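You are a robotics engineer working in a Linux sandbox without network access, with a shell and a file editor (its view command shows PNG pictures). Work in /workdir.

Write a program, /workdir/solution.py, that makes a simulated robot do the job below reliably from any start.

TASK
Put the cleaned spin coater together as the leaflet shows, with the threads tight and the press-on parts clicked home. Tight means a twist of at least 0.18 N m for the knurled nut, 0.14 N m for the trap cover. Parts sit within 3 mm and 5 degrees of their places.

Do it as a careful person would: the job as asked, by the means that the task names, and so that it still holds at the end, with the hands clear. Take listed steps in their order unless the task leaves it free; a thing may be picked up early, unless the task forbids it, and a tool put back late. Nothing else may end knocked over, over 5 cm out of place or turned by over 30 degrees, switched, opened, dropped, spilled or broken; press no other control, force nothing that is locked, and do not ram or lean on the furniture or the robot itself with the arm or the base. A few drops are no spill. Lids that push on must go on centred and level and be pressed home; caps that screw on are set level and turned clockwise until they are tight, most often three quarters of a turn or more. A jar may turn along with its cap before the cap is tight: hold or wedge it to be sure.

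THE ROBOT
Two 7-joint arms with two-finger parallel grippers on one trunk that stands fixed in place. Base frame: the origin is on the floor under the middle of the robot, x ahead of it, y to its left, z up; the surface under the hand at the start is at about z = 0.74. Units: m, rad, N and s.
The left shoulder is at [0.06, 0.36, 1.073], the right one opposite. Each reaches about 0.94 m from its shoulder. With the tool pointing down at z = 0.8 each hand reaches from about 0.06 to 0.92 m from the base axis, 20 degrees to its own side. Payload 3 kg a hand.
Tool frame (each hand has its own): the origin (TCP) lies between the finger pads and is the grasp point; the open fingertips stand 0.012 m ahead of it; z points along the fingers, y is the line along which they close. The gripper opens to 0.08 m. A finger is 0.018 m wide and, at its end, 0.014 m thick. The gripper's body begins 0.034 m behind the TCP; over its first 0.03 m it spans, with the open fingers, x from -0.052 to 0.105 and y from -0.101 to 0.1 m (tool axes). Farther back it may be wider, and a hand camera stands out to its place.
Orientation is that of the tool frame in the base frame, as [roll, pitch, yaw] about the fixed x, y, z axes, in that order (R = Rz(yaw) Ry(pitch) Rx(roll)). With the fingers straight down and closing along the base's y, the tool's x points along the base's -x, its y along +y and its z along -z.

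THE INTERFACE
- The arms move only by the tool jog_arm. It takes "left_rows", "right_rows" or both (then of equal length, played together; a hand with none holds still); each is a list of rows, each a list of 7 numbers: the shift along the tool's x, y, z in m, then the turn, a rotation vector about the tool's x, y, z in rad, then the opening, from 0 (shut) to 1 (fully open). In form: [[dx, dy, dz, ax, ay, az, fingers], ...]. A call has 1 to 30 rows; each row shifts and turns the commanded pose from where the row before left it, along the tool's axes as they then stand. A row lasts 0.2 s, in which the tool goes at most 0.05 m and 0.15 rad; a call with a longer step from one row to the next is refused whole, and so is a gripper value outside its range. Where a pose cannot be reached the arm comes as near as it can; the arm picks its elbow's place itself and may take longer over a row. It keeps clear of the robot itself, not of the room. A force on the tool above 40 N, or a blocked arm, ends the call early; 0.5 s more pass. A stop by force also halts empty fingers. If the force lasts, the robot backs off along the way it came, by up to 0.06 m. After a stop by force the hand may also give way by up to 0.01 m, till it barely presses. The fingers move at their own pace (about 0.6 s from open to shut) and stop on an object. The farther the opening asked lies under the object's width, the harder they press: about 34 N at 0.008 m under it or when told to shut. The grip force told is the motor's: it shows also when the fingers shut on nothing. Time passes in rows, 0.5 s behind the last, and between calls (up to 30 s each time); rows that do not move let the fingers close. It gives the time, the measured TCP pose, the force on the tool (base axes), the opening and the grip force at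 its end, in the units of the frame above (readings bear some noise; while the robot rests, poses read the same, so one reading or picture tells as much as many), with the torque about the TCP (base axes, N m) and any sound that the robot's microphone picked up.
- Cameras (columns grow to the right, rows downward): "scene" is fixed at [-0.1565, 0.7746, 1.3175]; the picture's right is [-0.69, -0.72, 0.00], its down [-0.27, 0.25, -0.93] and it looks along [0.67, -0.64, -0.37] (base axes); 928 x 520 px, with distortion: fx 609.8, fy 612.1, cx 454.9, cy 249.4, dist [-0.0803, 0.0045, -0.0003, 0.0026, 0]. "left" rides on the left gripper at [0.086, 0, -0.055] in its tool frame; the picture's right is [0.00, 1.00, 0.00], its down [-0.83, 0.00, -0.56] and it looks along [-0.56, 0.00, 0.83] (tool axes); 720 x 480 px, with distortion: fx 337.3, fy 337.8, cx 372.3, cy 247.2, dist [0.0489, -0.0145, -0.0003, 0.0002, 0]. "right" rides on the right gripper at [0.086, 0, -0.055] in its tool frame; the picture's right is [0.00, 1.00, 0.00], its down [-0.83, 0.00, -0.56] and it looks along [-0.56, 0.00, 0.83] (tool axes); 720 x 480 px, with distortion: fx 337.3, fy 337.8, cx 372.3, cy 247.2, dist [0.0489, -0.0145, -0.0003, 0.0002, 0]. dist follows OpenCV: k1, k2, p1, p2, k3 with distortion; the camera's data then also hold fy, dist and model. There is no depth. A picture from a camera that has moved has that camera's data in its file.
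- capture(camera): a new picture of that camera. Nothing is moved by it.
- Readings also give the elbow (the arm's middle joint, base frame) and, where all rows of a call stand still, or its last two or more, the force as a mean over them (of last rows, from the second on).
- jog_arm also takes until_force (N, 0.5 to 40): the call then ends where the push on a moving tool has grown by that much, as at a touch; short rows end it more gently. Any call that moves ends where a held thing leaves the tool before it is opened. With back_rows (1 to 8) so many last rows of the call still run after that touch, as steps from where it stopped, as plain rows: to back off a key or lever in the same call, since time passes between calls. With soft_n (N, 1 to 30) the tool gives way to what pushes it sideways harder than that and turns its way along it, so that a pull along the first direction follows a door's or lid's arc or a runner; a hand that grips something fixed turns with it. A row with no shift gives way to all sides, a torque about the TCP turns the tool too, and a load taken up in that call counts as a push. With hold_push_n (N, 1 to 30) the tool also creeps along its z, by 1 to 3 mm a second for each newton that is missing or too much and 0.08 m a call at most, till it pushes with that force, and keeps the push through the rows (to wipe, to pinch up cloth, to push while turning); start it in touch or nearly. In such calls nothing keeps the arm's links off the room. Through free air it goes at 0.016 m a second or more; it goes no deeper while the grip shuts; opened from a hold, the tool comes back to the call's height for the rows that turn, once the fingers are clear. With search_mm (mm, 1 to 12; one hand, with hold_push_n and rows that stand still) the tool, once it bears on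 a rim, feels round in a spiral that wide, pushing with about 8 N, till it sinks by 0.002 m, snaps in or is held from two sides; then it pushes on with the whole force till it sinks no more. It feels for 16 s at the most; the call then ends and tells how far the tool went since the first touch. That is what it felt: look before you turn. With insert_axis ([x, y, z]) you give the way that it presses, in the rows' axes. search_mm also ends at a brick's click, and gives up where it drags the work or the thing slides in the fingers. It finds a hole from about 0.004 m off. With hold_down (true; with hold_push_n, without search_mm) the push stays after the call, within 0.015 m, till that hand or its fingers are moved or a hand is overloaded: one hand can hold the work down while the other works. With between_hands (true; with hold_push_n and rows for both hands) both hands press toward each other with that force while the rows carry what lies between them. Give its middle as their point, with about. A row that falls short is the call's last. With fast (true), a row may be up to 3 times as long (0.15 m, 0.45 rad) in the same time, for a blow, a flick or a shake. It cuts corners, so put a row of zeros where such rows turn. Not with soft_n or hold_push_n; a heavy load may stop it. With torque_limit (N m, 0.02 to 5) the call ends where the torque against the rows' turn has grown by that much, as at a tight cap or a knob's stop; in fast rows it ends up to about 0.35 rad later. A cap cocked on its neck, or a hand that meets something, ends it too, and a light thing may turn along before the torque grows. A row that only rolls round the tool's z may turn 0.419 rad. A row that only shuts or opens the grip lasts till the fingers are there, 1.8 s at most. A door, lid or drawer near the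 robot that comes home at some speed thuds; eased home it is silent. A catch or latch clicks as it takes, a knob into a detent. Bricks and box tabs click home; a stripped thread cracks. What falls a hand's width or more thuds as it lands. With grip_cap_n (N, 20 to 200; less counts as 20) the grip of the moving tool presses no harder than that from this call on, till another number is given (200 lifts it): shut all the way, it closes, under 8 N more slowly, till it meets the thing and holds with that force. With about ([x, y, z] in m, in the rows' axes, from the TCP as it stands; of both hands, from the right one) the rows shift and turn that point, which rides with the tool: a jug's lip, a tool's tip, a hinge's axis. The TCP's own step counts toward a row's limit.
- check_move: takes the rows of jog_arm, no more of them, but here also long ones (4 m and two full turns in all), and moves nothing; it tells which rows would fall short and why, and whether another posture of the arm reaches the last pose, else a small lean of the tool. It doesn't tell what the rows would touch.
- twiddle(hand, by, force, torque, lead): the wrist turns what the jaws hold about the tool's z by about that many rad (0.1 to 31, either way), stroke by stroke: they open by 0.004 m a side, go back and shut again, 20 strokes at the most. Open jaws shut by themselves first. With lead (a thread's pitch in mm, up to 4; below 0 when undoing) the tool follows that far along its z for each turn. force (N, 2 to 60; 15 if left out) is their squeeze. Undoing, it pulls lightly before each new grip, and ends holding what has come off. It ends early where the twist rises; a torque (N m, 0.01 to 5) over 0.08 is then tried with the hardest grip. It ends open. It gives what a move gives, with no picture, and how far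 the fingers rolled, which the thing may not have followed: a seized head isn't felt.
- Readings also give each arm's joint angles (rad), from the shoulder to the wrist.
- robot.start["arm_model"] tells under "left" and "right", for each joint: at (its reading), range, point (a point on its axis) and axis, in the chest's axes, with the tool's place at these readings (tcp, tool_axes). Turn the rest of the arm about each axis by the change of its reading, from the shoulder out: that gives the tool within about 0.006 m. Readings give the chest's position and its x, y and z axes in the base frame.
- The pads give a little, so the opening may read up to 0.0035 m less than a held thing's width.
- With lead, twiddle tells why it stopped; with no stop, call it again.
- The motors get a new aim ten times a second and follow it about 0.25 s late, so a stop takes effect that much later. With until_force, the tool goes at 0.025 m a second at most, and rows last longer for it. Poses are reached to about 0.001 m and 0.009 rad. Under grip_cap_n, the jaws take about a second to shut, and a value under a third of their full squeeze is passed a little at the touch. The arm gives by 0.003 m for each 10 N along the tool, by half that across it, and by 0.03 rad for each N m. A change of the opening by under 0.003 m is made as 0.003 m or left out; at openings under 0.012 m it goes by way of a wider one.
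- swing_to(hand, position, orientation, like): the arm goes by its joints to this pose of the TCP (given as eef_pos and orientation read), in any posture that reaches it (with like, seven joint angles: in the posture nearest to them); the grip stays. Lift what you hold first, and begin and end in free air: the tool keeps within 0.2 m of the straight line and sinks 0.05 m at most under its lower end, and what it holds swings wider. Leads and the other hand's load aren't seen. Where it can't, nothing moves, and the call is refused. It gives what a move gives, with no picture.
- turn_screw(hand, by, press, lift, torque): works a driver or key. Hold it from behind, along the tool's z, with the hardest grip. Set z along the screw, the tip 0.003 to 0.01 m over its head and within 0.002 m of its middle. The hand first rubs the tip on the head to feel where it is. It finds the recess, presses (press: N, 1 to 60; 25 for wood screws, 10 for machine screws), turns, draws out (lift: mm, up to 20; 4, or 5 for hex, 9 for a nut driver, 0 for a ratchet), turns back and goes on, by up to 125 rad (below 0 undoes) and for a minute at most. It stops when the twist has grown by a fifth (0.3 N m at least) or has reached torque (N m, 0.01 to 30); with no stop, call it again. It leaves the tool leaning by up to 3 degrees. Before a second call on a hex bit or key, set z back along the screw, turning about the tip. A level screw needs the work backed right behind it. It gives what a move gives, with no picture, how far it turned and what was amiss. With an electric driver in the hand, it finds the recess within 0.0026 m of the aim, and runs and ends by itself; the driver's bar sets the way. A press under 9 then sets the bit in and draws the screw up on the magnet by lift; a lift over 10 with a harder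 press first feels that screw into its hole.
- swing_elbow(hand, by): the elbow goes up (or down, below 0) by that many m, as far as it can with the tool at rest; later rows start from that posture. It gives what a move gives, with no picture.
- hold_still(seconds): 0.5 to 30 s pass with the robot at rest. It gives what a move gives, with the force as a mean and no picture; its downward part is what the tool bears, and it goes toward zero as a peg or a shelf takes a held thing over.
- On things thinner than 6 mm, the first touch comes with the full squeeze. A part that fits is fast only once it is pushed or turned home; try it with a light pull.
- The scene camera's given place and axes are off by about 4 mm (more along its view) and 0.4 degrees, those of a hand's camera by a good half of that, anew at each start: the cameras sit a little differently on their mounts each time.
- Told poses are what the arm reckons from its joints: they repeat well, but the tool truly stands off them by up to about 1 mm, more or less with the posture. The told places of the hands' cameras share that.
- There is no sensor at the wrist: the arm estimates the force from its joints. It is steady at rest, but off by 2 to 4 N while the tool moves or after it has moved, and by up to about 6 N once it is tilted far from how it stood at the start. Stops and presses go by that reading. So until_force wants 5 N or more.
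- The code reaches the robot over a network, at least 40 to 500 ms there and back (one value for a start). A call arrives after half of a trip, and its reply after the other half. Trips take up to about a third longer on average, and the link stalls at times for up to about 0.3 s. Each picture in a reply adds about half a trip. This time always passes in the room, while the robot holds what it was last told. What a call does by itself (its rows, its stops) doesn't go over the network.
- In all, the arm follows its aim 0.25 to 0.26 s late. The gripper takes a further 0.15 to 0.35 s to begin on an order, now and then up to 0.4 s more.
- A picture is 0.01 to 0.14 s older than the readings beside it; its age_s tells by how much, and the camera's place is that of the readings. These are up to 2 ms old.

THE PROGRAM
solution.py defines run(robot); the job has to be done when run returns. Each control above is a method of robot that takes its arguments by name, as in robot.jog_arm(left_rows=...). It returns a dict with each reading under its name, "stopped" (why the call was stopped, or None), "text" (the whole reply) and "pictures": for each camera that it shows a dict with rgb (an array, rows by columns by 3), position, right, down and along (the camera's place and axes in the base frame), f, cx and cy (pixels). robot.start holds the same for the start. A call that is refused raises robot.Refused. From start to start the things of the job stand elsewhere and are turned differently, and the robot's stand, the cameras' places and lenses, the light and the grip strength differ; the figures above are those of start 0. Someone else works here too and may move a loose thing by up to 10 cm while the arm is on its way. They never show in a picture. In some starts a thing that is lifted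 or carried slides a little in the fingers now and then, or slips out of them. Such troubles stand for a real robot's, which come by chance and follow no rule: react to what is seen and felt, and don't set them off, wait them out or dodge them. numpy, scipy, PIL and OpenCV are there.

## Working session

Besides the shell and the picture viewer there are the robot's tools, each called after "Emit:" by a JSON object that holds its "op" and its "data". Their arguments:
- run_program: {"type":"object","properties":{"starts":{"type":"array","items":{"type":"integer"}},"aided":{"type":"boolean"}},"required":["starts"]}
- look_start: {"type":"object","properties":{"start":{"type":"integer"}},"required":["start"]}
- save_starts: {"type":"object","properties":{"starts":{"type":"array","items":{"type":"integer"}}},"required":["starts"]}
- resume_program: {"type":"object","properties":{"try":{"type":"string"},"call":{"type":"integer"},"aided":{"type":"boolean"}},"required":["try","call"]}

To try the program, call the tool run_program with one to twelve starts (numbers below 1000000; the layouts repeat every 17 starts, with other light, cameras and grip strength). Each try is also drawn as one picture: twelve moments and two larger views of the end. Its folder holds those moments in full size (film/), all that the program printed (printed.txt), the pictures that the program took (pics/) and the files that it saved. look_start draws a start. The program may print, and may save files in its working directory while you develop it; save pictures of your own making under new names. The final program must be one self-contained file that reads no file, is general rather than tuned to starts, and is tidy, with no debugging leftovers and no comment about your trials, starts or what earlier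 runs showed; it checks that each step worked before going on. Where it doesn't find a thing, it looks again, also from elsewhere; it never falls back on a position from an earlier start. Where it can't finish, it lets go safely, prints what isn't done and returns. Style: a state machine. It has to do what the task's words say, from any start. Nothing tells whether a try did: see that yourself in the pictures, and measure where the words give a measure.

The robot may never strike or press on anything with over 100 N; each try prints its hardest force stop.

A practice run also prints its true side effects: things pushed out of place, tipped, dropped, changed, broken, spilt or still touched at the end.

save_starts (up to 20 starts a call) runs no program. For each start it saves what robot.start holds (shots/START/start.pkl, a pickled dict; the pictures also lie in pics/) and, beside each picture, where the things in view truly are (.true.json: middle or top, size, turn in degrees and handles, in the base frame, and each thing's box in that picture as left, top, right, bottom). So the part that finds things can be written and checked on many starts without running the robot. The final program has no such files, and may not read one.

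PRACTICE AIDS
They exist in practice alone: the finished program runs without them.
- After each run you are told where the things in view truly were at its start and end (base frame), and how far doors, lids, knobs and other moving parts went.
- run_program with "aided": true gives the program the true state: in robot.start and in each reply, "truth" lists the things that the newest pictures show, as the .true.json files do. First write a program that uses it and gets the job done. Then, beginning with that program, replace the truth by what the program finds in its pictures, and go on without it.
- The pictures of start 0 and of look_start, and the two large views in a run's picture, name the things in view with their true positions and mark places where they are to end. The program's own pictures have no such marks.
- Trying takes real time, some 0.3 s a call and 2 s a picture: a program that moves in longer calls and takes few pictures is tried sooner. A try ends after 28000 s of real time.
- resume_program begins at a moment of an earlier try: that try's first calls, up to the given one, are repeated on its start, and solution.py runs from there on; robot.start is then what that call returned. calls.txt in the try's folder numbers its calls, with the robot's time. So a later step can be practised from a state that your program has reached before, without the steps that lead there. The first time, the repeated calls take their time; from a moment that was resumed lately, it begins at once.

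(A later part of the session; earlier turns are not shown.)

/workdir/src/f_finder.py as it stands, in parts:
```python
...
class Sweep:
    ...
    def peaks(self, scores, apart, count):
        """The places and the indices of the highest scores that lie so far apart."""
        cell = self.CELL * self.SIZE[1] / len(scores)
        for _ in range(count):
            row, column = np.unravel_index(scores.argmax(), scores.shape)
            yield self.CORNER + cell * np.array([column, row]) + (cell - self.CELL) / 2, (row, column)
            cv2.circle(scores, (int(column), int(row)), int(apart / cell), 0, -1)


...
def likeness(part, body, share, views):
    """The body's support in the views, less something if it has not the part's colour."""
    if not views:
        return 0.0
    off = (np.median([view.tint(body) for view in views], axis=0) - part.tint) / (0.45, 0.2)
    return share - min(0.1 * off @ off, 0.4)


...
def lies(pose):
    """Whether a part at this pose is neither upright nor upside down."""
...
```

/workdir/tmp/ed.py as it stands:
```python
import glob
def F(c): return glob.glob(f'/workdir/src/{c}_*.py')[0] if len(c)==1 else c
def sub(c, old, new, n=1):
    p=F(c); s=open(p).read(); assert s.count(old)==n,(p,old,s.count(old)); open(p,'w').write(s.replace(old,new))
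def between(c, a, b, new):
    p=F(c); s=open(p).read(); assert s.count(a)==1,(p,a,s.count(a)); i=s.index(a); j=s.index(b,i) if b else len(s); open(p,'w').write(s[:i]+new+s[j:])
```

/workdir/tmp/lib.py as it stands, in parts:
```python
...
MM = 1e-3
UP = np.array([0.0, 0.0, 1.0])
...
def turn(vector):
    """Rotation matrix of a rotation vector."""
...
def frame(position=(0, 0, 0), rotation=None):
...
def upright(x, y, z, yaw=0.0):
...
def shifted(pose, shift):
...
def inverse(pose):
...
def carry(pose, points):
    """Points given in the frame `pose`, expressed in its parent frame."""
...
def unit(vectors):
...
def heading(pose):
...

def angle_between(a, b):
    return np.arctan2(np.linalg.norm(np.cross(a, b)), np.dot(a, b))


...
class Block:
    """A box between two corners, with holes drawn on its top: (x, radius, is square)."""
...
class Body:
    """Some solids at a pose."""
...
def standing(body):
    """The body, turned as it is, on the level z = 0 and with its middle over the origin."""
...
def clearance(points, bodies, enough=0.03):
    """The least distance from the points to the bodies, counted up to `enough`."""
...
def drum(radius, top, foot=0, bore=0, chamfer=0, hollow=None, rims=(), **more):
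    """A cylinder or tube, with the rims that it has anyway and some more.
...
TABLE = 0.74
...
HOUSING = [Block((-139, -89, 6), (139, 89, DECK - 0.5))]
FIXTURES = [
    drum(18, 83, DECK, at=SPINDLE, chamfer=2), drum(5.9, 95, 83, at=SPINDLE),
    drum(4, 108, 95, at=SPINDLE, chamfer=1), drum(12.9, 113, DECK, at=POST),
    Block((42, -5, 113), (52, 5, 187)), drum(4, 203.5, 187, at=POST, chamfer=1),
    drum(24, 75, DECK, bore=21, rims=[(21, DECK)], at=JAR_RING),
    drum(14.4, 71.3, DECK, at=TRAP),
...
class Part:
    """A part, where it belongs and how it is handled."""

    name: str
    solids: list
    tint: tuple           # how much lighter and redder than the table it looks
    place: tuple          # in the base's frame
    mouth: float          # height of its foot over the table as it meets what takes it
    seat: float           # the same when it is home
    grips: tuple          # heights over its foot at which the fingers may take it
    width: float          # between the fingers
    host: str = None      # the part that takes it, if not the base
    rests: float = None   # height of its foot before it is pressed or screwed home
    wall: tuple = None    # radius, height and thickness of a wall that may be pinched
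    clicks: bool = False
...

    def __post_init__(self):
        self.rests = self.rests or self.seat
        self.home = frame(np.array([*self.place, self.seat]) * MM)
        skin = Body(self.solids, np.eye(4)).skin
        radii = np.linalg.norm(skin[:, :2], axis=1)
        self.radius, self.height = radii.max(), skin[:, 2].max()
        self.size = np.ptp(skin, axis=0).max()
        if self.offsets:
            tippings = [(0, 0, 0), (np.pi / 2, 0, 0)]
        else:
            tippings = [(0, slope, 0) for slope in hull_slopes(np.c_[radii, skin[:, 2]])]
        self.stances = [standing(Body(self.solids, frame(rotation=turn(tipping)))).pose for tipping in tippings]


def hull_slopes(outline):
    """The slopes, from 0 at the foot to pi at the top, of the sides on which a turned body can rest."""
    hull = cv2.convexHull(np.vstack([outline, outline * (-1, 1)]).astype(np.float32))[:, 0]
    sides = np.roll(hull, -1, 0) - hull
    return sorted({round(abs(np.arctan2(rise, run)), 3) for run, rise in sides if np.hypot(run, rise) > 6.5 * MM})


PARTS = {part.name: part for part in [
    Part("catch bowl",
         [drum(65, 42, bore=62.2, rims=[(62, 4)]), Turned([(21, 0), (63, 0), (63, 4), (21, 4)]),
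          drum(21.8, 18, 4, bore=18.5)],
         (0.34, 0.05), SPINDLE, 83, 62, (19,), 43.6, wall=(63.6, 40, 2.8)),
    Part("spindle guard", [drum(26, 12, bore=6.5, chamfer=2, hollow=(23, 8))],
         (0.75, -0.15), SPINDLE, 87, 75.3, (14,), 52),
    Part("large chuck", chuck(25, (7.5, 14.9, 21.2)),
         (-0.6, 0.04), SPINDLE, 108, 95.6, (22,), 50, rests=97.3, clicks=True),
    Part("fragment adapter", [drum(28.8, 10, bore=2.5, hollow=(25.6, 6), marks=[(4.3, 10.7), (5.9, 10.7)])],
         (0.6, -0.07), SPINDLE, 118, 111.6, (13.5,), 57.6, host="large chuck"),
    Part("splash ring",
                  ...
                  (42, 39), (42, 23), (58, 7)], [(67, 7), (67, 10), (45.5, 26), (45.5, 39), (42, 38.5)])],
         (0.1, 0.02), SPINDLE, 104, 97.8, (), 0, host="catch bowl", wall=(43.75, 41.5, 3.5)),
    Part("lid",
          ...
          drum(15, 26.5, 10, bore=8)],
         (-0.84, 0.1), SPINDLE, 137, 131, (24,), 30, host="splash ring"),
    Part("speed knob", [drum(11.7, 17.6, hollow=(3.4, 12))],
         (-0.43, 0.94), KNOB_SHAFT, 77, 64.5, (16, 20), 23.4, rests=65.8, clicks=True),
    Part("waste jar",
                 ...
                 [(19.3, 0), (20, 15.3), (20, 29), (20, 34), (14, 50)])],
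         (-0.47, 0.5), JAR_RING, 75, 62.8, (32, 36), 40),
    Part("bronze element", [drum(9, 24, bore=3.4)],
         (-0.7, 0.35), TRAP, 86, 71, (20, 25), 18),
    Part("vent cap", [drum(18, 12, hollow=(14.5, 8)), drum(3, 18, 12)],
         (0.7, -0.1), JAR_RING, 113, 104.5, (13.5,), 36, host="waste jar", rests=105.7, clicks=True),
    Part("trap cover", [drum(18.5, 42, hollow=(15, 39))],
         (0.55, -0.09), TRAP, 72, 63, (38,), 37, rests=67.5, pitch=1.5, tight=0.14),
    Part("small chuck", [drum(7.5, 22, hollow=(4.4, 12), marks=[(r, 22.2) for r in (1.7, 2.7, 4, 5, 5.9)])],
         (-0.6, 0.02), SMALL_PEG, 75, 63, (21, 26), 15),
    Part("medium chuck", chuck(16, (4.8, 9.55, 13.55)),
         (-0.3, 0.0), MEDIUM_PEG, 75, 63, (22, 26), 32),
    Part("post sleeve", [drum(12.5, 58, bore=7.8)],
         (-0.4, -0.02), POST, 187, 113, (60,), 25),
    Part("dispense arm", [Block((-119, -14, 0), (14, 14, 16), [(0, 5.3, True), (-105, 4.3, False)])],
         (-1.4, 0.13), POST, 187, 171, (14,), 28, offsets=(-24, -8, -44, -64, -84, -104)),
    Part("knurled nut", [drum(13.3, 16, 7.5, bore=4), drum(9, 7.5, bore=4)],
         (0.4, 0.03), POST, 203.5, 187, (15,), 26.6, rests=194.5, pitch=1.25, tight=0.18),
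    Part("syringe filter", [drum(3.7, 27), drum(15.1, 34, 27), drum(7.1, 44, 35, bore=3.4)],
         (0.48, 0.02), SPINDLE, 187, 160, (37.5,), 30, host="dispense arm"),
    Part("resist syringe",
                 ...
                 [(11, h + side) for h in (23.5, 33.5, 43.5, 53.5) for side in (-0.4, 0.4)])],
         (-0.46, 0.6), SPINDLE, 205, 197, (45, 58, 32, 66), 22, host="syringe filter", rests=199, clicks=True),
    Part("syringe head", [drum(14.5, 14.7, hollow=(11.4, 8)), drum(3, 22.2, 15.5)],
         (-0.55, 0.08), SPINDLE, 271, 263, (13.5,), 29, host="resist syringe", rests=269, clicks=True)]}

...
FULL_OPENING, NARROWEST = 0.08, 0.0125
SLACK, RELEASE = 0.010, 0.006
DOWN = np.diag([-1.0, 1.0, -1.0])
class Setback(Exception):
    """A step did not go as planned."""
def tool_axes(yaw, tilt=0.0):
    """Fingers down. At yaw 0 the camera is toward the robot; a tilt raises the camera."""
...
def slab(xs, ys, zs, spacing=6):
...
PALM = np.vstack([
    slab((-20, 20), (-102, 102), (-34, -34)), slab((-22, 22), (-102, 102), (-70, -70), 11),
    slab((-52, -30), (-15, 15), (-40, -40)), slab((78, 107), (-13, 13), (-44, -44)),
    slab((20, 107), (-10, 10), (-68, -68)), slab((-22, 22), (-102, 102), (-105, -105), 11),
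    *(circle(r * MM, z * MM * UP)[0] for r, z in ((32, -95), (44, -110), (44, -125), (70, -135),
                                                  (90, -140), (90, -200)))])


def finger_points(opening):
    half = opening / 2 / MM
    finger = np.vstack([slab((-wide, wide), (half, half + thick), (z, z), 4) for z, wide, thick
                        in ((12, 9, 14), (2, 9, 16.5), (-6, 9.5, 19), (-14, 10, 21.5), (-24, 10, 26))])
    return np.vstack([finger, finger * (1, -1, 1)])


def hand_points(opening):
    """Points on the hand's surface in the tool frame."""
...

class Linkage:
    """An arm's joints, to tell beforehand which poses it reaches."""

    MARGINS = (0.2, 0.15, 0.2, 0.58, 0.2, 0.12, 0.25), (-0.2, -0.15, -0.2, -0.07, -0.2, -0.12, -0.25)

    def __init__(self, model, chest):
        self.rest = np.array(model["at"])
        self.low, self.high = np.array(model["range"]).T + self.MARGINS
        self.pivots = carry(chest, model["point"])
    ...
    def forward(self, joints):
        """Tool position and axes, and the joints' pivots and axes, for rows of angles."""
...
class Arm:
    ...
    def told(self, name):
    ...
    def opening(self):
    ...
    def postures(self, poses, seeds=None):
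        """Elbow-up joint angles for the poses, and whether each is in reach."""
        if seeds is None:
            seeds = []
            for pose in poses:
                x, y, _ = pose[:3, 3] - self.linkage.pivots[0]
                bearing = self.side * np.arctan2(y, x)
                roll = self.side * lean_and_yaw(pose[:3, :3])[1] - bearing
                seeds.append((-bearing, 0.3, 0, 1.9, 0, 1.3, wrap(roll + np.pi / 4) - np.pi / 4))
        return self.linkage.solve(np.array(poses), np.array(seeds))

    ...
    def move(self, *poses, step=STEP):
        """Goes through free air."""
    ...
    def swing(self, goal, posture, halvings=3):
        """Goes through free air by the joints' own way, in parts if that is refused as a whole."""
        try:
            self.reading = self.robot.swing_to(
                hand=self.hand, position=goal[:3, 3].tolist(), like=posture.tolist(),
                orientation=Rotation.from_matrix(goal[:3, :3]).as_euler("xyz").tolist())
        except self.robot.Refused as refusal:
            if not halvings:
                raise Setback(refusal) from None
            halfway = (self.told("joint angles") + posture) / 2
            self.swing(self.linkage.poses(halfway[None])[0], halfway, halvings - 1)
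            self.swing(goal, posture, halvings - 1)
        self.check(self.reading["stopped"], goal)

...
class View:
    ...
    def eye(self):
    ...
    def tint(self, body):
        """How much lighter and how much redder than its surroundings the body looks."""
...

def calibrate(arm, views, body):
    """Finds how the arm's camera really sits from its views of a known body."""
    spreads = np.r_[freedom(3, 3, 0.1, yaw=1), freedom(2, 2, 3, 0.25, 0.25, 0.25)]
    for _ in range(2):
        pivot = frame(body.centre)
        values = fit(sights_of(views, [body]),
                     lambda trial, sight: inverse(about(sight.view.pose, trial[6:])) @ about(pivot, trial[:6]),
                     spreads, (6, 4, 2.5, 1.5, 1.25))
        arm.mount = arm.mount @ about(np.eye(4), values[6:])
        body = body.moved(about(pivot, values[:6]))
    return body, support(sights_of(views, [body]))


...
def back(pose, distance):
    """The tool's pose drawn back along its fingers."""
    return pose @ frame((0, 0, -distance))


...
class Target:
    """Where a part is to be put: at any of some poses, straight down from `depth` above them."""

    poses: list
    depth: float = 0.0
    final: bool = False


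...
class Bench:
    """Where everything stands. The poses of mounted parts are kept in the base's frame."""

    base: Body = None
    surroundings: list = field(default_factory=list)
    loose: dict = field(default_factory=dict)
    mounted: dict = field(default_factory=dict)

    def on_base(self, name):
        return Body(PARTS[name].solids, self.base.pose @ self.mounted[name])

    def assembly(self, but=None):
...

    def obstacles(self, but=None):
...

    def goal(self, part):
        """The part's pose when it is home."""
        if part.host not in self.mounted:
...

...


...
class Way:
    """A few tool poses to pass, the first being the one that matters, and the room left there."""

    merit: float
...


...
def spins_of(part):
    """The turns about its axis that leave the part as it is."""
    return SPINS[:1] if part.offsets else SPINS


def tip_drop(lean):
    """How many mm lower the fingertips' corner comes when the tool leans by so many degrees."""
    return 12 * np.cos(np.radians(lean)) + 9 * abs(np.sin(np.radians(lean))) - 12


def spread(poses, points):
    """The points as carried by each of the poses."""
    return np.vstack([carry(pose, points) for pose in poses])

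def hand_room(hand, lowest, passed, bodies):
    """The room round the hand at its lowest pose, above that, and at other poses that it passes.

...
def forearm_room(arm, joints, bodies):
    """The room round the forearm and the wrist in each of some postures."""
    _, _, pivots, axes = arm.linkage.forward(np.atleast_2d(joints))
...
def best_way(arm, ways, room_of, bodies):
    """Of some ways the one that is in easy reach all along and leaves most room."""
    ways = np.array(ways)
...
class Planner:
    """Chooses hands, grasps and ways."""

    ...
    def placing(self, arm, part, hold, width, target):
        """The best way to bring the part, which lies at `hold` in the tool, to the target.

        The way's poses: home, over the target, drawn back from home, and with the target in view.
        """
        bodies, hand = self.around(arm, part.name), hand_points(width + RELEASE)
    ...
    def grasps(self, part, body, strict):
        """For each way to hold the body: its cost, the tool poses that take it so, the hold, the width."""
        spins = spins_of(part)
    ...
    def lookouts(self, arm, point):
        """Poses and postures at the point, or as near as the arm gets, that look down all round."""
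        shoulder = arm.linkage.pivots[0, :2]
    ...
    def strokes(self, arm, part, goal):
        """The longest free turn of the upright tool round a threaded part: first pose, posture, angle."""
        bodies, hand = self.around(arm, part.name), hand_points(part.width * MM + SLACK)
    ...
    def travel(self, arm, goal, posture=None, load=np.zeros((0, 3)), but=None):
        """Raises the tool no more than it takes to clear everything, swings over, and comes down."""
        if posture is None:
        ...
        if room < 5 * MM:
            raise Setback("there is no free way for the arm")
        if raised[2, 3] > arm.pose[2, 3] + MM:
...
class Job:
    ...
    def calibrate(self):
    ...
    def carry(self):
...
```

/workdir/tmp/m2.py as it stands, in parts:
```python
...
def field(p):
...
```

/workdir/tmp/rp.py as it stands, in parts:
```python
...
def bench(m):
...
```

```bash
cd /workdir; cp -r src tmp/src_ctx6a; cd tmp; python - <<'EOF'
from ed import *
import re
# ---- catalogue: tints as a range, profile, stances
sub('c','''    tint: tuple           # how much lighter and redder than the table it looks
''','''    tint: tuple           # how much lighter than the table it looks, at least and at most, and how much redder
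''')
for old,new in {'(0.34, 0.05)':'(0.34, 0.34, 0.05)','(0.75, -0.15)':'(0.4, 0.75, -0.15)','(-0.6, 0.04)':'(-2, -0.6, 0.04)','(0.6, -0.07)':'(0.3, 0.6, -0.07)',
  '(0.1, 0.02)':'(0.1, 0.1, 0.02)','(-0.84, 0.1)':'(-0.84, -0.84, 0.1)','(-0.43, 0.94)':'(-0.6, -0.43, 0.94)','(-0.47, 0.5)':'(-0.47, 0, 0.4)','(-0.7, 0.35)':'(-0.7, -0.25, 0.35)',
  '(0.7, -0.1)':'(0.35, 0.7, -0.1)','(0.55, -0.09)':'(0, 0.55, -0.09)','(-0.6, 0.02)':'(-1.8, -0.6, 0.02)','(-0.3, 0.0)':'(-1.8, -0.3, 0.05)','(-0.4, -0.02)':'(-0.4, 0.4, -0.02)',
  '(-1.4, 0.13)':'(-1.4, -1.4, 0.13)','(0.4, 0.03)':'(0.1, 0.4, 0.03)','(0.48, 0.02)':'(0.4, 0.5, 0.02)','(-0.46, 0.6)':'(-0.5, -0.4, 0.6)','(-0.55, 0.08)':'(-1.8, -0.55, 0.08)'}.items(): sub('c',old,new)
between('c','    def __post_init__(self):','def hull_slopes','''    def __post_init__(self):
        self.rests = self.rests or self.seat
        self.home = frame(np.array([*self.place, self.seat]) * MM)
        skin = Body(self.solids, np.eye(4)).skin
        outline = np.c_[np.hypot(skin[:, 0], skin[:, 1]), skin[:, 2]]
        (self.radius, self.height), self.size = outline.max(0), np.ptp(skin, axis=0).max()
        self.stances = [standing(Body(self.solids, frame(rotation=turn((0, slope, 0))))).pose
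                        for slope in ([0] if self.offsets else hull_slopes(outline))]

    def radii(self, heights):
        """Its outer radius at each of the heights."""
        radii = np.arange(0, self.radius, 0.25 * MM)
        points = np.stack(np.broadcast_arrays(radii, 0, heights[:, None]), -1).reshape(-1, 3)
        inside = np.min([solid.distance(points) for solid in self.solids], axis=0) < 0
        return (inside.reshape(-1, len(radii)) * radii).max(1)


''')
sub('f','''    off = (np.median([view.tint(body) for view in views], axis=0) - part.tint) / (0.45, 0.2)
''','''    light, red = np.median([view.tint(body) for view in views], axis=0)
    off = np.array([light - np.clip(light, *part.tint[:2]), red - part.tint[2]]) / (0.45, 0.2)
''')
sub('f','''        cell = self.CELL * self.SIZE[1] / len(scores)
''','''        cell = self.CELL * self.SIZE[1] / len(scores)
        scores = scores * (scores >= cv2.dilate(scores, np.ones((5, 5))))
''')
sub('e','def calibrate(','def fit_camera(')
# ---- arm
sub('d','''class Linkage:''','''def hand_body(pose, opening):
    """The hand with the wrist behind it, as something in the way."""
    half = opening / 2 / MM
    fingers = [Block((-wide, min(sides), low), (wide, max(sides), high))
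               for wide, thick, low, high in ((9, 17, -6, 12), (10, 27, -34, -6))
               for sides in ((half, half + thick), (-half, -half - thick))]
    return Body(HAND_SOLIDS + fingers, pose)


class Linkage:''')
sub('d','''def finger_points(''','''HAND_SOLIDS = [Block((-21, -102, -115), (21, 102, -34)), Block((-52, -15, -83), (-30, 15, -40)),
               Block((78, -13, -80), (107, 13, -44)), Block((20, -10, -80), (107, 10, -68)),
               drum(44, -95, -135), drum(90, -135, -320)]
PAD = slab((-9, 9), (0, 0), (-6, 12), 1)


def finger_points(''')
sub('d','''(90, -140), (90, -200)))])


HAND''','''(90, -140), (90, -200)))])
HAND''')
sub('d','''            self.reading = self.robot.swing_to(
                hand=self.hand, position=goal[:3, 3].tolist(), like=posture.tolist(),
                orientation=Rotation.from_matrix(goal[:3, :3]).as_euler("xyz").tolist())
''','''            self.reading = self.robot.swing_to(hand=self.hand, position=goal[:3, 3].tolist(),
                                               orientation=roll_pitch_yaw(goal), like=posture.tolist())
''')
sub('a','''def angle_between(''','''def roll_pitch_yaw(pose):
    yaw = heading(pose)
    rest = turn(-yaw * UP) @ pose[:3, :3]
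    return [float(np.arctan2(-rest[1, 2], rest[1, 1])), float(np.arctan2(-rest[2, 0], rest[0, 0])), float(yaw)]


def angle_between(''')
EOF
cat > /workdir/src/g_planner.py <<'EOF'


# --------------------------------------------------------------------------------------
# What is known of the table, and how to move among it
# --------------------------------------------------------------------------------------

AMPLE, COMFORTABLE, TIGHT, SCANT = 7 * MM, 4.5 * MM, 3 * MM, 1.5 * MM
HIGH = 1.08
STANDOFF = 0.065
OVER_MOUTH = 0.055
FOREARM = 0.068
EASY_REACH = 0.76
LEANS = (0, 8, -8, 15, -15, 25, -25, 35, 45)
SPINS = [upright(0, 0, 0, angle) for angle in np.radians(np.arange(0, 360, 10))]
PARKED_HAND = [Block((-110, -110, -12), (110, 110, 400))]
SHOULDER = [Block((-110, -110, -330), (110, 110, 400))]

# Ways to push the base, in its frame: where the fingers set out, their heading and their opening.
WALL_SHOVES = [((-175, 0, 50), 0, 80), ((175, 0, 50), 180, 80), ((0, -125, 50), 90, 80), ((0, 125, 50), -90, 80)]
SPINDLE_SHOVE = ((-20, 0, 80), 180, 22)


def back(pose, distance):
    """The tool's pose drawn back along its fingers."""
    return pose @ frame((0, 0, -distance))


def park_pose(side):
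    return frame((0.34, side * 0.58, HIGH), DOWN)


@dataclass
class Target:
    """Where a part is to be put: at any of some poses, straight down from `depth` above them."""

    poses: list
    depth: float = 0.0
    final: bool = False


@dataclass
class Bench:
    """Where everything stands. The poses of mounted parts are kept in the base's frame."""

    base: Body = None
    surroundings: list = field(default_factory=list)
    loose: dict = field(default_factory=dict)
    mounted: dict = field(default_factory=dict)

    def on_base(self, name):
        return Body(PARTS[name].solids, self.base.pose @ self.mounted[name])

    def assembly(self, but=None):
        return [self.base, *(self.on_base(name) for name in self.mounted if name != but)]

    def scattered(self, but=None):
        return [*self.surroundings, *(body for name, body in self.loose.items() if name != but)]

    def obstacles(self, but=None):
        return self.assembly(but) + self.scattered(but)

    def goal(self, part):
        """The part's pose when it is home."""
        if part.host not in self.mounted:
            return self.base.pose @ part.home
        host = self.on_base(part.host).pose @ inverse(PARTS[part.host].home) @ part.home
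        return upright(*host[:2, 3], (self.base.pose @ part.home)[2, 3], heading(self.base.pose))

    def target(self, part):
        return Target([self.goal(part) @ spin for spin in spins_of(part)], (part.mouth - part.seat) * MM, True)


@dataclass
class Way:
    """A few tool poses to pass, the first being the one that matters, and the room left there."""

    merit: float
    room: float
    poses: np.ndarray
    posture: np.ndarray


@dataclass
class Plan:
    """How to move a part. Without a target, it is handed over to the other arm."""

    merit: float
    arm: Arm
    pick: Way
    width: float
    target: Target = None


@dataclass
class Shove:
    """How to push the base along the table."""

    arm: Arm
    way: Way
    opening: float
    shift: np.ndarray


def squared(pose):
    """The pose of a turned part; if that lies on its side, rolled till its y is level."""
    along = pose[:3, 2]
    across = unit(np.cross(along, UP))
    return frame(pose[:3, 3], np.transpose([np.cross(across, along), across, along])) if lies(pose) else pose


def stands(pose):
    return pose[2, 2] > 0 and not lies(pose)


def spins_of(part):
    """The turns about its axis that leave the part as it is."""
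    return SPINS[:1] if part.offsets else SPINS


def tip_drop(lean):
    """How many mm lower the fingertips' corner comes when the tool leans by so many degrees."""
    return 12 * np.cos(np.radians(lean)) + 9 * abs(np.sin(np.radians(lean))) - 12


def upright_holds(part):
    """Ways to hold the part from its top, easiest first: a cost, the tool in its frame, the width."""
    grips = [(rank + order / 2, (x, 0, grip + tip_drop(lean)), lean, yaw, 0, part.width)
             for rank, grip in enumerate(part.grips) for order, x in enumerate(part.offsets or (0,))
             for yaw in (0, np.pi)[:1 + bool(part.offsets)] for lean in LEANS]
    if part.wall:
        radius, grip, thickness = part.wall
        grips += [(3 * bool(part.grips), (0, 0, grip + tip_drop(lean)), lean, 0, side * radius, thickness)
                  for side in (-1, 1) for lean in LEANS]
    holds = [((rank + abs(lean) / 10) * MM,
              frame(np.array(point) * MM, tool_axes(yaw, np.radians(lean))) @ frame((0, aside * MM, 0)),
              width * MM) for rank, point, lean, yaw, aside, width in grips]
    return sorted(holds, key=lambda hold: hold[0])


def toppled_holds(part, pose, strict):
    """The same for a part on its side or upside down; if strict, those fit to put it in with."""
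    tilt, holds = angle_between(pose[:3, 2], UP), []
    heights = np.array(part.grips) * MM if strict else np.arange(-6 * MM, part.height + 7 * MM, 3.5 * MM)
    sides, rolls = ((1, -1), (0,) if strict else (0, -0.17, 0.17)) if lies(pose) else ((1,), (0,))
    for (rank, height), side, lean, roll in itertools.product(enumerate(heights), sides, LEANS, rolls):
        tool = frame(height * UP, tool_axes(roll + np.pi * (side < 0), side * tilt + np.radians(lean)))
        sunk = TABLE + SCANT - carry(pose @ tool, finger_points(2 * part.radius + SLACK))[:, 2].min()
        tool = back(tool, max(sunk, 0) / np.cos(np.radians(lean)))
        width, length = pinch(part, tool)
        if length > 4.5 * MM and NARROWEST < width < FULL_OPENING - SLACK:
            cost = rank * strict + (side > 0) + abs(lean) / 10 + 3 * bool(roll) + max(12 - length / MM, 0) / 2
            holds.append((cost * MM, tool, width))
    return sorted(holds, key=lambda hold: hold[0])


def pinch(part, tool):
    """The part's width between the pads of a tool in its frame, and along what length they touch it."""
    across, _, along = carry(tool, PAD).T
    heights, index = np.unique(np.round(along / (0.5 * MM)) * 0.5 * MM, return_inverse=True)
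    halves = np.sqrt(np.maximum(part.radii(heights)[index] ** 2 - across ** 2, 0))
    touched = along[(halves > halves.max() - 0.3 * MM) & (np.abs(across) < MM)]
    return 2 * halves.max(), np.ptp(touched) if touched.size else 0.0


def spread(poses, points):
    """The points as carried by each of the poses."""
    return np.vstack([carry(pose, points) for pose in poses])


def drawn_out(tool, opening):
    """The points that the open hand passes on its way to the tool's pose, or from it."""
    return spread([back(tool, distance) for distance in (0, 0.012, 0.025, 0.045)], hand_points(opening))


def hand_room(hand, lowest, passed, bodies):
    """The room round the hand at its lowest pose, above that, and at other poses that it passes."""
    room = clearance(carry(lowest, hand), bodies, AMPLE)
    if room > SCANT:
        rising = [shifted(lowest, height * MM * UP) for height in (6, 20, 40, 60)]
        room = clearance(spread([*rising, *passed], hand), bodies, AMPLE)
    if room > SCANT:
        above = [shifted(pose, height * UP) for pose in passed[-2:] for height in (0.04, 0.09, 0.15)]
        room = clearance(spread(above, hand[::3]), bodies, room) if above else room
    return room


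def forearm_room(arm, joints, bodies):
    """The room round the forearm and the wrist in each of some postures."""
    _, _, pivots, axes = arm.linkage.forward(np.atleast_2d(joints))
    points = [*np.linspace(pivots[:, 3], pivots[:, 5], 14), pivots[:, 6],
              *(pivots[:, 5] + side * 0.055 * axes[:, 5] for side in (-1, 1))]
    return clearance(np.vstack(points), bodies, FOREARM + 0.03) - FOREARM


def strains(arm, ways):
    """The postures along each of some ways, and what they cost: without end if they are out of reach."""
    first, reached = arm.postures(ways[:, 0])
    joints = [first]
    for poses in ways.transpose(1, 0, 2, 3)[1:]:
        joints.append(joints[-1].copy())
        if reached.any():
            joints[-1][reached], still = arm.postures(poses[reached], joints[-1][reached])
            reached[reached] = still
    joints = np.stack(joints, 1)
    ease = np.minimum(joints - arm.linkage.low, arm.linkage.high - joints).min((1, 2))
    costs = (np.clip(1 - ease / 0.2, 0, 1) + 0.2 * np.abs(first[:, 6] + 0.4) + np.abs(first[:, 4])) * MM
    return joints, np.where(reached, costs, np.inf)


def best_way(arm, ways, room_of, bodies):
    """Of some ways the one that is in easy reach all along and leaves most room."""
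    ways, best = np.array(ways), None
    joints, costs = strains(arm, ways)
    for index in np.argsort(costs)[:np.isfinite(costs).sum()]:
        if best and best.merit >= AMPLE - costs[index]:
            break
        room = min(forearm_room(arm, joints[index], bodies), AMPLE)
        room = min(room, room_of(ways[index])) if room > SCANT else room
        if room > SCANT and (not best or room - costs[index] > best.merit):
            best = Way(room - costs[index], room, ways[index], joints[index, -1])
    return best


class Planner:
    """Chooses hands, grasps and ways."""

    def __init__(self, bench, arms):
        self.bench, self.arms = bench, arms

    def supposing(self, **changes):
        return Planner(replace(self.bench, **changes), self.arms)

    def other(self, arm):
        return self.arms[arm is self.arms[0]]

    def around(self, arm, but=None, hand=None):
        """What this arm has to keep clear of; the other hand is parked unless it is given."""
        other = self.other(arm)
        return [*self.bench.obstacles(but), Body(SHOULDER, frame(other.linkage.pivots[0])),
                hand or Body(PARKED_HAND, frame(park_pose(other.side)[:3, 3]))]

    # ---- Taking and putting

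    @staticmethod
    def grasps(part, body, strict=False):
        """For each way to hold the body: its cost, the tool poses that take it so, the hold, the width."""
        pose = squared(body.pose)
        for cost, tool, width in upright_holds(part) if stands(pose) else toppled_holds(part, pose, strict):
            sunk = TABLE + SCANT - carry(pose @ tool, finger_points(width + SLACK))[:, 2].min()
            tool = back(tool, max(sunk, 0) / -(pose @ tool)[2, 2])
            tools = [pose @ spin @ tool for spin in (SPINS[:1] if lies(pose) else spins_of(part))]
            if (carry(tools[0], PALM)[:, 2].min() > TABLE + TIGHT
                    and clearance(drawn_out(tools[0], width + SLACK), [body]) > SCANT):
                yield cost, tools, inverse(tool), width

    def picking(self, arm, part, tools, width):
        """The best of some tool poses to take the part with.

        The way's poses: at the grasp, lifted, and standing off.
        """
        bodies, hand = self.around(arm, part.name), hand_points(width + SLACK)

        def room_of(way):
            return hand_room(hand, way[0], [back(way[0], 0.02), back(way[0], 0.04), *way[1:]], bodies)

        ways = [(tool, shifted(tool, 0.06 * UP), back(tool, STANDOFF)) for tool in tools]
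        return best_way(arm, ways, room_of, bodies)

    def placing(self, arm, part, hold, width, target):
        """The best way to bring the part, which lies at `hold` in the tool, to the target.

        The way's poses: home, over the target, drawn back from home, and with the target in view.
        """
        bodies, hand = self.around(arm, part.name), hand_points(width + RELEASE)
        load = Body(part.solids, hold).skin

        def room_of(way):
            home, over, away, view = way
            between = shifted(over, (view - over)[:3, 3] / 2)
            room = hand_room(hand, home, [back(home, 0.02), over, between, away, view], bodies)
            if room > SCANT:
                room = min(room, clearance(spread([over, between, view], load), bodies) - 5 * MM)
            return min(room, carry(home, PALM)[:, 2].min() - TABLE)

        ways = []
        for pose in target.poses:
            home = pose @ inverse(hold)
            over = shifted(home, (target.depth + OVER_MOUTH) * UP)
            if home[2, 2] > -0.6:
                aside = (0, 0.06 * arm.side * np.sign(home[2, 0]), -0.1)
            else:
                aside = (-min(np.abs(load[:, 0]).max(), 0.06), 0, 0)
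            ways.append((home, over, back(home, 0.045), over @ frame(aside) if target.final else over))
        return best_way(arm, ways, room_of, bodies) if home[2, 2] < 0.3 else None

    def transfer(self, part, target, active):
        """The best hand and grasp to bring the part to the target."""
        best = None
        for cost, tools, hold, width in self.grasps(part, self.bench.loose[part.name], target.final):
            if best and best.merit >= AMPLE - cost - 1.5 * MM:
                break
            for arm in self.arms:
                pick = self.picking(arm, part, tools, width)
                place = pick and self.placing(arm, part, hold, width, target)
                if place:
                    merit = pick.merit + place.merit - AMPLE - cost - 0.5 * MM * (arm is not active)
                    if not best or merit > best.merit:
                        best = Plan(merit, arm, pick, width, target)
        return best

    def can_take(self, part, room):
        """Whether a hand can take the part with so much room."""
        return any((pick := self.picking(arm, part, tools, width)) and pick.room > room
                   for _, tools, _, width in self.grasps(part, self.bench.loose[part.name]) for arm in self.arms)

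    def free_spots(self, part, pose):
        """Targets on the table, handy and clear of everything else, for the part tilted as at `pose`."""
        others = np.vstack([body.skin[:, :2] for body in self.bench.obstacles(part.name)])
        grid = np.array(list(itertools.product(np.arange(0.38, 0.7, 0.02), np.arange(-0.4, 0.41, 0.02))))
        room = np.array([np.linalg.norm(others - spot, axis=1).min() for spot in grid])
        room[HOUSING[0].distance(carry(inverse(self.bench.base.pose), np.c_[
            grid, np.full(len(grid), TABLE + 0.03)])) < 0] = 0
        merit = np.minimum(room, 0.14) - 0.05 * np.linalg.norm(grid - (0.5, 0), axis=1)
        merit[room < part.size / 2 + 0.025] = 0
        stance = standing(Body(part.solids, pose)).pose
        for _ in range(6):
            if merit.max() > 0:
                spot = grid[merit.argmax()]
                merit[np.linalg.norm(grid - spot, axis=1) < 0.12] = 0
                yield Target([frame((*spot, TABLE)) @ spin @ stance for spin in SPINS])

    def fetching(self, part, active):
        """How to bring the part home: with one hand, or else, if it has toppled, through both."""
        return self.transfer(part, self.bench.target(part), active) or self.handing(part)

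    def relay(self, part, active):
        """A transfer of the part to a spot on the table from which it can be brought home."""
        body = self.bench.loose[part.name]
        for target in self.free_spots(part, body.pose):
            there = self.supposing(loose=self.bench.loose | {part.name: Body(part.solids, target.poses[0])})
            if (first := self.transfer(part, target, active)) and there.fetching(part, active):
                return first
        return None

    def clearing(self, part, active):
        """A neighbour that hems the part in, and a transfer that takes it out of the way."""
        loose = self.bench.loose
        gaps = {name: clearance(body.skin, [loose[part.name]], 0.12) for name, body in loose.items()}
        for name in sorted(gaps.keys() - {part.name}, key=gaps.get)[:3]:
            without = self.supposing(loose={key: body for key, body in loose.items() if key != name})
            if gaps[name] < 0.12 and without.can_take(part, TIGHT):
                for target in self.free_spots(PARTS[name], loose[name].pose):
                    if plan := self.transfer(PARTS[name], target, active):
                        return PARTS[name], plan
        return None

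    # ---- Handing a toppled part over, so that the other hand has it by its top

    def handing(self, part):
        """A grasp of a toppled part from which the other hand can take it."""
        body, homes = self.bench.loose[part.name], {}
        for room in () if stands(body.pose) else (COMFORTABLE, SCANT):
            for _, tools, hold, width in self.grasps(part, body):
                for arm in self.arms if next(self.takeovers(part, hold, width), None) else ():
                    pick = self.picking(arm, part, tools, width)
                    if pick and pick.room > room and self.meeting(arm, part, hold, width, homes):
                        return Plan(0, arm, pick, width)
        return None

    @staticmethod
    def takeovers(part, hold, width, room=TIGHT):
        """The upright holds, by number, that a second hand can get, and its pose in the first one's frame."""
        aligned = hold @ upright(0, 0, 0, heading(inverse(hold) @ SPINS[9]) - np.pi / 2)
        giver, leaving = hand_body(np.eye(4), width), drawn_out(np.eye(4), width + RELEASE)
        for number, (_, tool, its_width) in enumerate(upright_holds(part)):
            taker, coming = hand_body(np.eye(4), its_width), drawn_out(np.eye(4), its_width + SLACK)
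            for spin in SPINS[9::18] + SPINS[::18]:
                pose = aligned @ spin @ tool
                if (clearance(carry(pose, coming), [giver], room) >= room
                        and clearance(leaving, [taker.moved(pose)], room) >= room):
                    yield number, pose

    def meeting(self, giver, part, hold, width, homes, room=TIGHT):
        """The giver's way to a handover, and the other arm's plan from there on.

        `homes` keeps the target that each arm can reach with each upright hold.
        """
        taker, holds, offers = self.other(giver), upright_holds(part), []
        for number, pose in self.takeovers(part, hold, width, room):
            _, tool, its_width = holds[number]
            if (taker, number) not in homes:
                targets = itertools.chain([self.bench.target(part)], self.free_spots(part, np.eye(4)))
                homes[taker, number] = next((target for target in targets if self.placing(
                    taker, part, inverse(tool), its_width, target)), None)
            if target := homes[taker, number]:
                offers.append((pose, its_width, target))
        for pose, its_width, target in sorted(offers, key=lambda offer: not offer[2].final)[:6]:
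            if ways := self.meeting_place(giver, part, hold, pose):
                return ways[0], Plan(0, taker, ways[1], its_width, target)
        return None

    def meeting_place(self, giver, part, hold, relative):
        """Ways for both arms to where, in free air, the second tool stands at `relative` to the first."""
        arms, hand, load = (giver, self.other(giver)), hand_points(FULL_OPENING), Body(part.solids, hold)
        bodies = self.bench.obstacles(part.name)
        attitudes = [frame(rotation=turn(swerve * UP) @ turn((-giver.side * slant, 0, 0)) @ DOWN) @ spin
                     for swerve in (-0.4, 0, 0.4) for slant in np.radians((30, 50, 70, 90)) for spin in SPINS[::2]]
        attitudes = [pose for pose in attitudes
                     if (second := (pose @ relative)[:3, 2])[2] < 0.2 and giver.side * second[1] > 0.3]
        for z, y, x in itertools.product((0.93, 1.02, 1.12, 1.2), (0, -0.15, 0.15), (0.45, 0.55)):
            if not attitudes or clearance(np.array([(x, y, z)]), bodies, 0.13) < 0.13:
                continue
            tools = [shifted(pose, (x, y, z)) for pose in attitudes]
            ways = [np.array([(tool @ pose, back(tool @ pose, 0.09)) for tool in tools])
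                    for pose in (np.eye(4), relative)]
            joints, costs = zip(*map(strains, arms, ways))
            for index in np.argsort(sum(costs))[:min(np.isfinite(sum(costs)).sum(), 12)]:
                points = np.vstack([load.moved(tools[index]).skin, *(spread(way[index], hand) for way in ways)])
                room = min(clearance(points, bodies), points[:, 2].min() - TABLE,
                           *(forearm_room(arm, postures[index], bodies) for arm, postures in zip(arms, joints)))
                if room > 0.02:
                    return [Way(0, room, way[index], postures[index, -1]) for way, postures in zip(ways, joints)]
        return None

    # ---- Pushing the base

    def overreach(self, parts):
        """How far beyond easy reach the farthest of these parts' places lies."""
        places = np.array([self.bench.goal(part)[:2, 3] for part in parts])
        distances = [np.linalg.norm(places - arm.linkage.pivots[0, :2], axis=1) for arm in self.arms]
        return max(np.min(distances, axis=0).max() - EASY_REACH, 0.0)

    def slides(self):
        """Shifts of the base that run into nothing, shortest first, each with how to push and the outcome."""
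        base, slides = self.bench.base, []
        for shove in WALL_SHOVES + [SPINDLE_SHOVE] * (not self.bench.mounted):
            direction = (base.pose @ upright(0, 0, 0, np.radians(shove[1])))[:3, 0]
            for distance in np.arange(0.02, 0.21, 0.02):
                moved = base.moved(frame(distance * direction))
                crowd = np.vstack([body.skin for body in self.bench.scattered()] + [UP])
                if clearance(crowd, [moved]) < 0.012 or moved.skin[:, 0].min() < 0.28:
                    break
                slides.append((distance * direction, shove, self.supposing(base=moved)))
        return sorted(slides, key=lambda slide: np.linalg.norm(slide[0]))

    def shoving(self, shift, shove):
        """The best way to push the base by `shift`.

        The way's poses: just short of touching, at the end, drawn back from there, and standing off.
        """
        (start, course, opening), base, offers = shove, self.bench.base, []
        hand, fingers = hand_points(opening * MM), finger_points(opening * MM)
        tools = []
        for yaw, lean, aside in itertools.product((0, 180), LEANS, (0, -0.3, 0.3) if shove in WALL_SHOVES else (0,)):
            tool = base.pose @ frame((start + tip_drop(lean) * UP) * MM,
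                                     tool_axes(np.radians(course + yaw), np.radians(lean)))
            tool = tool @ frame((0, aside * opening * MM, 0))
            for _ in range(4):
                low = carry(tool, fingers[fingers[:, 2] > -0.015])
                tool = shifted(tool, (clearance(low, [Body(HOUSING if shove in WALL_SHOVES else FIXTURES[:1],
                                                           base.pose)]) - 6 * MM) * unit(shift))
            if clearance(drawn_out(tool, opening * MM), self.bench.assembly()) > TIGHT:
                tools.append((abs(lean) + 30 * abs(aside), tool))
        for cost, tool in tools:
            end = shifted(tool, shift)
            poses = np.array([tool, end, back(end, STANDOFF), back(tool, STANDOFF)])
            passed = spread([*poses, *(shifted(tool, share * shift) for share in (0.25, 0.5, 0.75))], hand)
            for arm in self.arms:
                (joints,), (strain,) = strains(arm, poses[None])
                after = self.supposing(base=base.moved(frame(shift)))
                room = min(clearance(passed, self.bench.scattered()),
                           forearm_room(arm, joints[[0, 3]], self.around(arm)),
                           forearm_room(arm, joints[[1, 2]], after.around(arm)))
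                if np.isfinite(strain) and room > COMFORTABLE:
                    way = Way(-strain - cost * MM / 10, room, poses, joints[-1])
                    offers.append(Shove(arm, way, opening * MM, shift))
        return max(offers, key=lambda offer: offer.way.merit, default=None)

    def drawing_near(self, parts):
        """A push that brings the places of these parts nearer, if they are too far off."""
        now = self.overreach(parts)
        for shift, shove, after in sorted(self.slides() if now else [], key=lambda slide: slide[2].overreach(parts)):
            if after.overreach(parts) <= max(now - 0.02, 0) and (way := self.shoving(shift, shove)):
                return way
        return None

    def making_room(self, part, parts):
        """A push that frees a part which the base hems in."""
        for shift, shove, after in self.slides()[1::2]:
            if after.overreach(parts) <= self.overreach(parts) and after.can_take(part, COMFORTABLE):
                if way := self.shoving(shift, shove):
                    return way
        return None

    # ---- Looking, turning and travelling

    def lookouts(self, arm, point):
        """Poses and postures at the point, or as near as the arm gets, that look down all round."""
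        shoulder = arm.linkage.pivots[0, :2]
        way = point[:2] - shoulder
        spot = (*(shoulder + unit(way) * min(np.linalg.norm(way), 0.72)), point[2])
        poses = [frame(spot, tool_axes(np.arctan2(way[1], way[0]) + arm.side * roll))
                 for roll in (-2.7, -1.6, -0.5, 0.6, 1.6)]
        bodies, hand = self.around(arm), hand_points(FULL_OPENING)
        return [(pose, joints) for pose, joints, reached in zip(poses, *arm.postures(poses)) if reached
                and min(clearance(carry(pose, hand), bodies), forearm_room(arm, joints, bodies)) > 0.015]

    def strokes(self, arm, part, goal):
        """The longest free turn of the upright tool round a threaded part: first pose, posture, angle."""
        bodies, hand = self.around(arm, part.name), hand_points(part.width * MM + SLACK)
        pace = np.radians(7.5)
        tool = goal @ frame(part.grips[0] * MM * UP, DOWN)
        (middle,), _ = arm.postures([tool])
        rolls = np.arange(arm.linkage.low[6] + 0.2, arm.linkage.high[6] - 0.2, pace)
        sense = np.sign(arm.linkage.axes[6] @ arm.linkage.tool[:3, 2])
        rolls = rolls[::int(sense)]
        tools = [tool @ upright(0, 0, 0, sense * (roll - middle[6])) for roll in rolls]
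        joints, reached = arm.postures(tools, [(*middle[:6], roll) for roll in rolls])
        longest, run = [], []
        for index, pose in enumerate(tools):
            free = reached[index] and min(hand_room(hand, pose, [], bodies),
                                          forearm_room(arm, joints[index], bodies)) > 5 * MM
            run = run + [index] if free else []
            longest = max(longest, run, key=len)
        return (tools[longest[0]], joints[longest[0]], pace * (len(longest) - 1)) if longest else None

    def travel(self, arm, goal, posture=None, load=np.zeros((0, 3)), but=None):
        """Raises the tool no more than it takes to clear everything, swings over, and comes down."""
        if posture is None:
            (posture,), _ = arm.postures([goal])
        other = self.other(arm)
        bodies = self.around(arm, but, hand_body(other.pose, other.opening)) if self.bench.base else []
        points, routes = np.vstack([hand_points(arm.opening)[::2], load]), []
        lowest = min(arm.pose[2, 3], goal[2, 3]) if bodies else HIGH
        for height in np.arange(lowest, HIGH + 0.19, 0.03):
            ends = [shifted(pose, max(height - pose[2, 3], 0) * UP) for pose in (arm.pose, goal)]
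            (first, last), (_, reached) = arm.postures(ends, [arm.told("joint angles"), posture])
            joints = np.linspace(first, last, int(np.abs(last - first).max() / 0.05) + 2)
            swept = spread(arm.linkage.poses(joints), points)
            room = min(clearance(swept, bodies), forearm_room(arm, joints, bodies), swept[:, 2].min() - TABLE)
            if reached:
                routes.append((room, ends, last))
                if room > 0.025:
                    break
        room, (raised, above), last = max(routes, key=lambda route: route[0], default=(0, (goal, goal), 0))
        if room < 5 * MM:
            raise Setback("there is no free way for the arm")
        if raised[2, 3] > arm.pose[2, 3] + MM:
            arm.move(raised)
        arm.swing(above, last)
        arm.move(goal, step=0.03)
EOF
```

```text
(no output)
```

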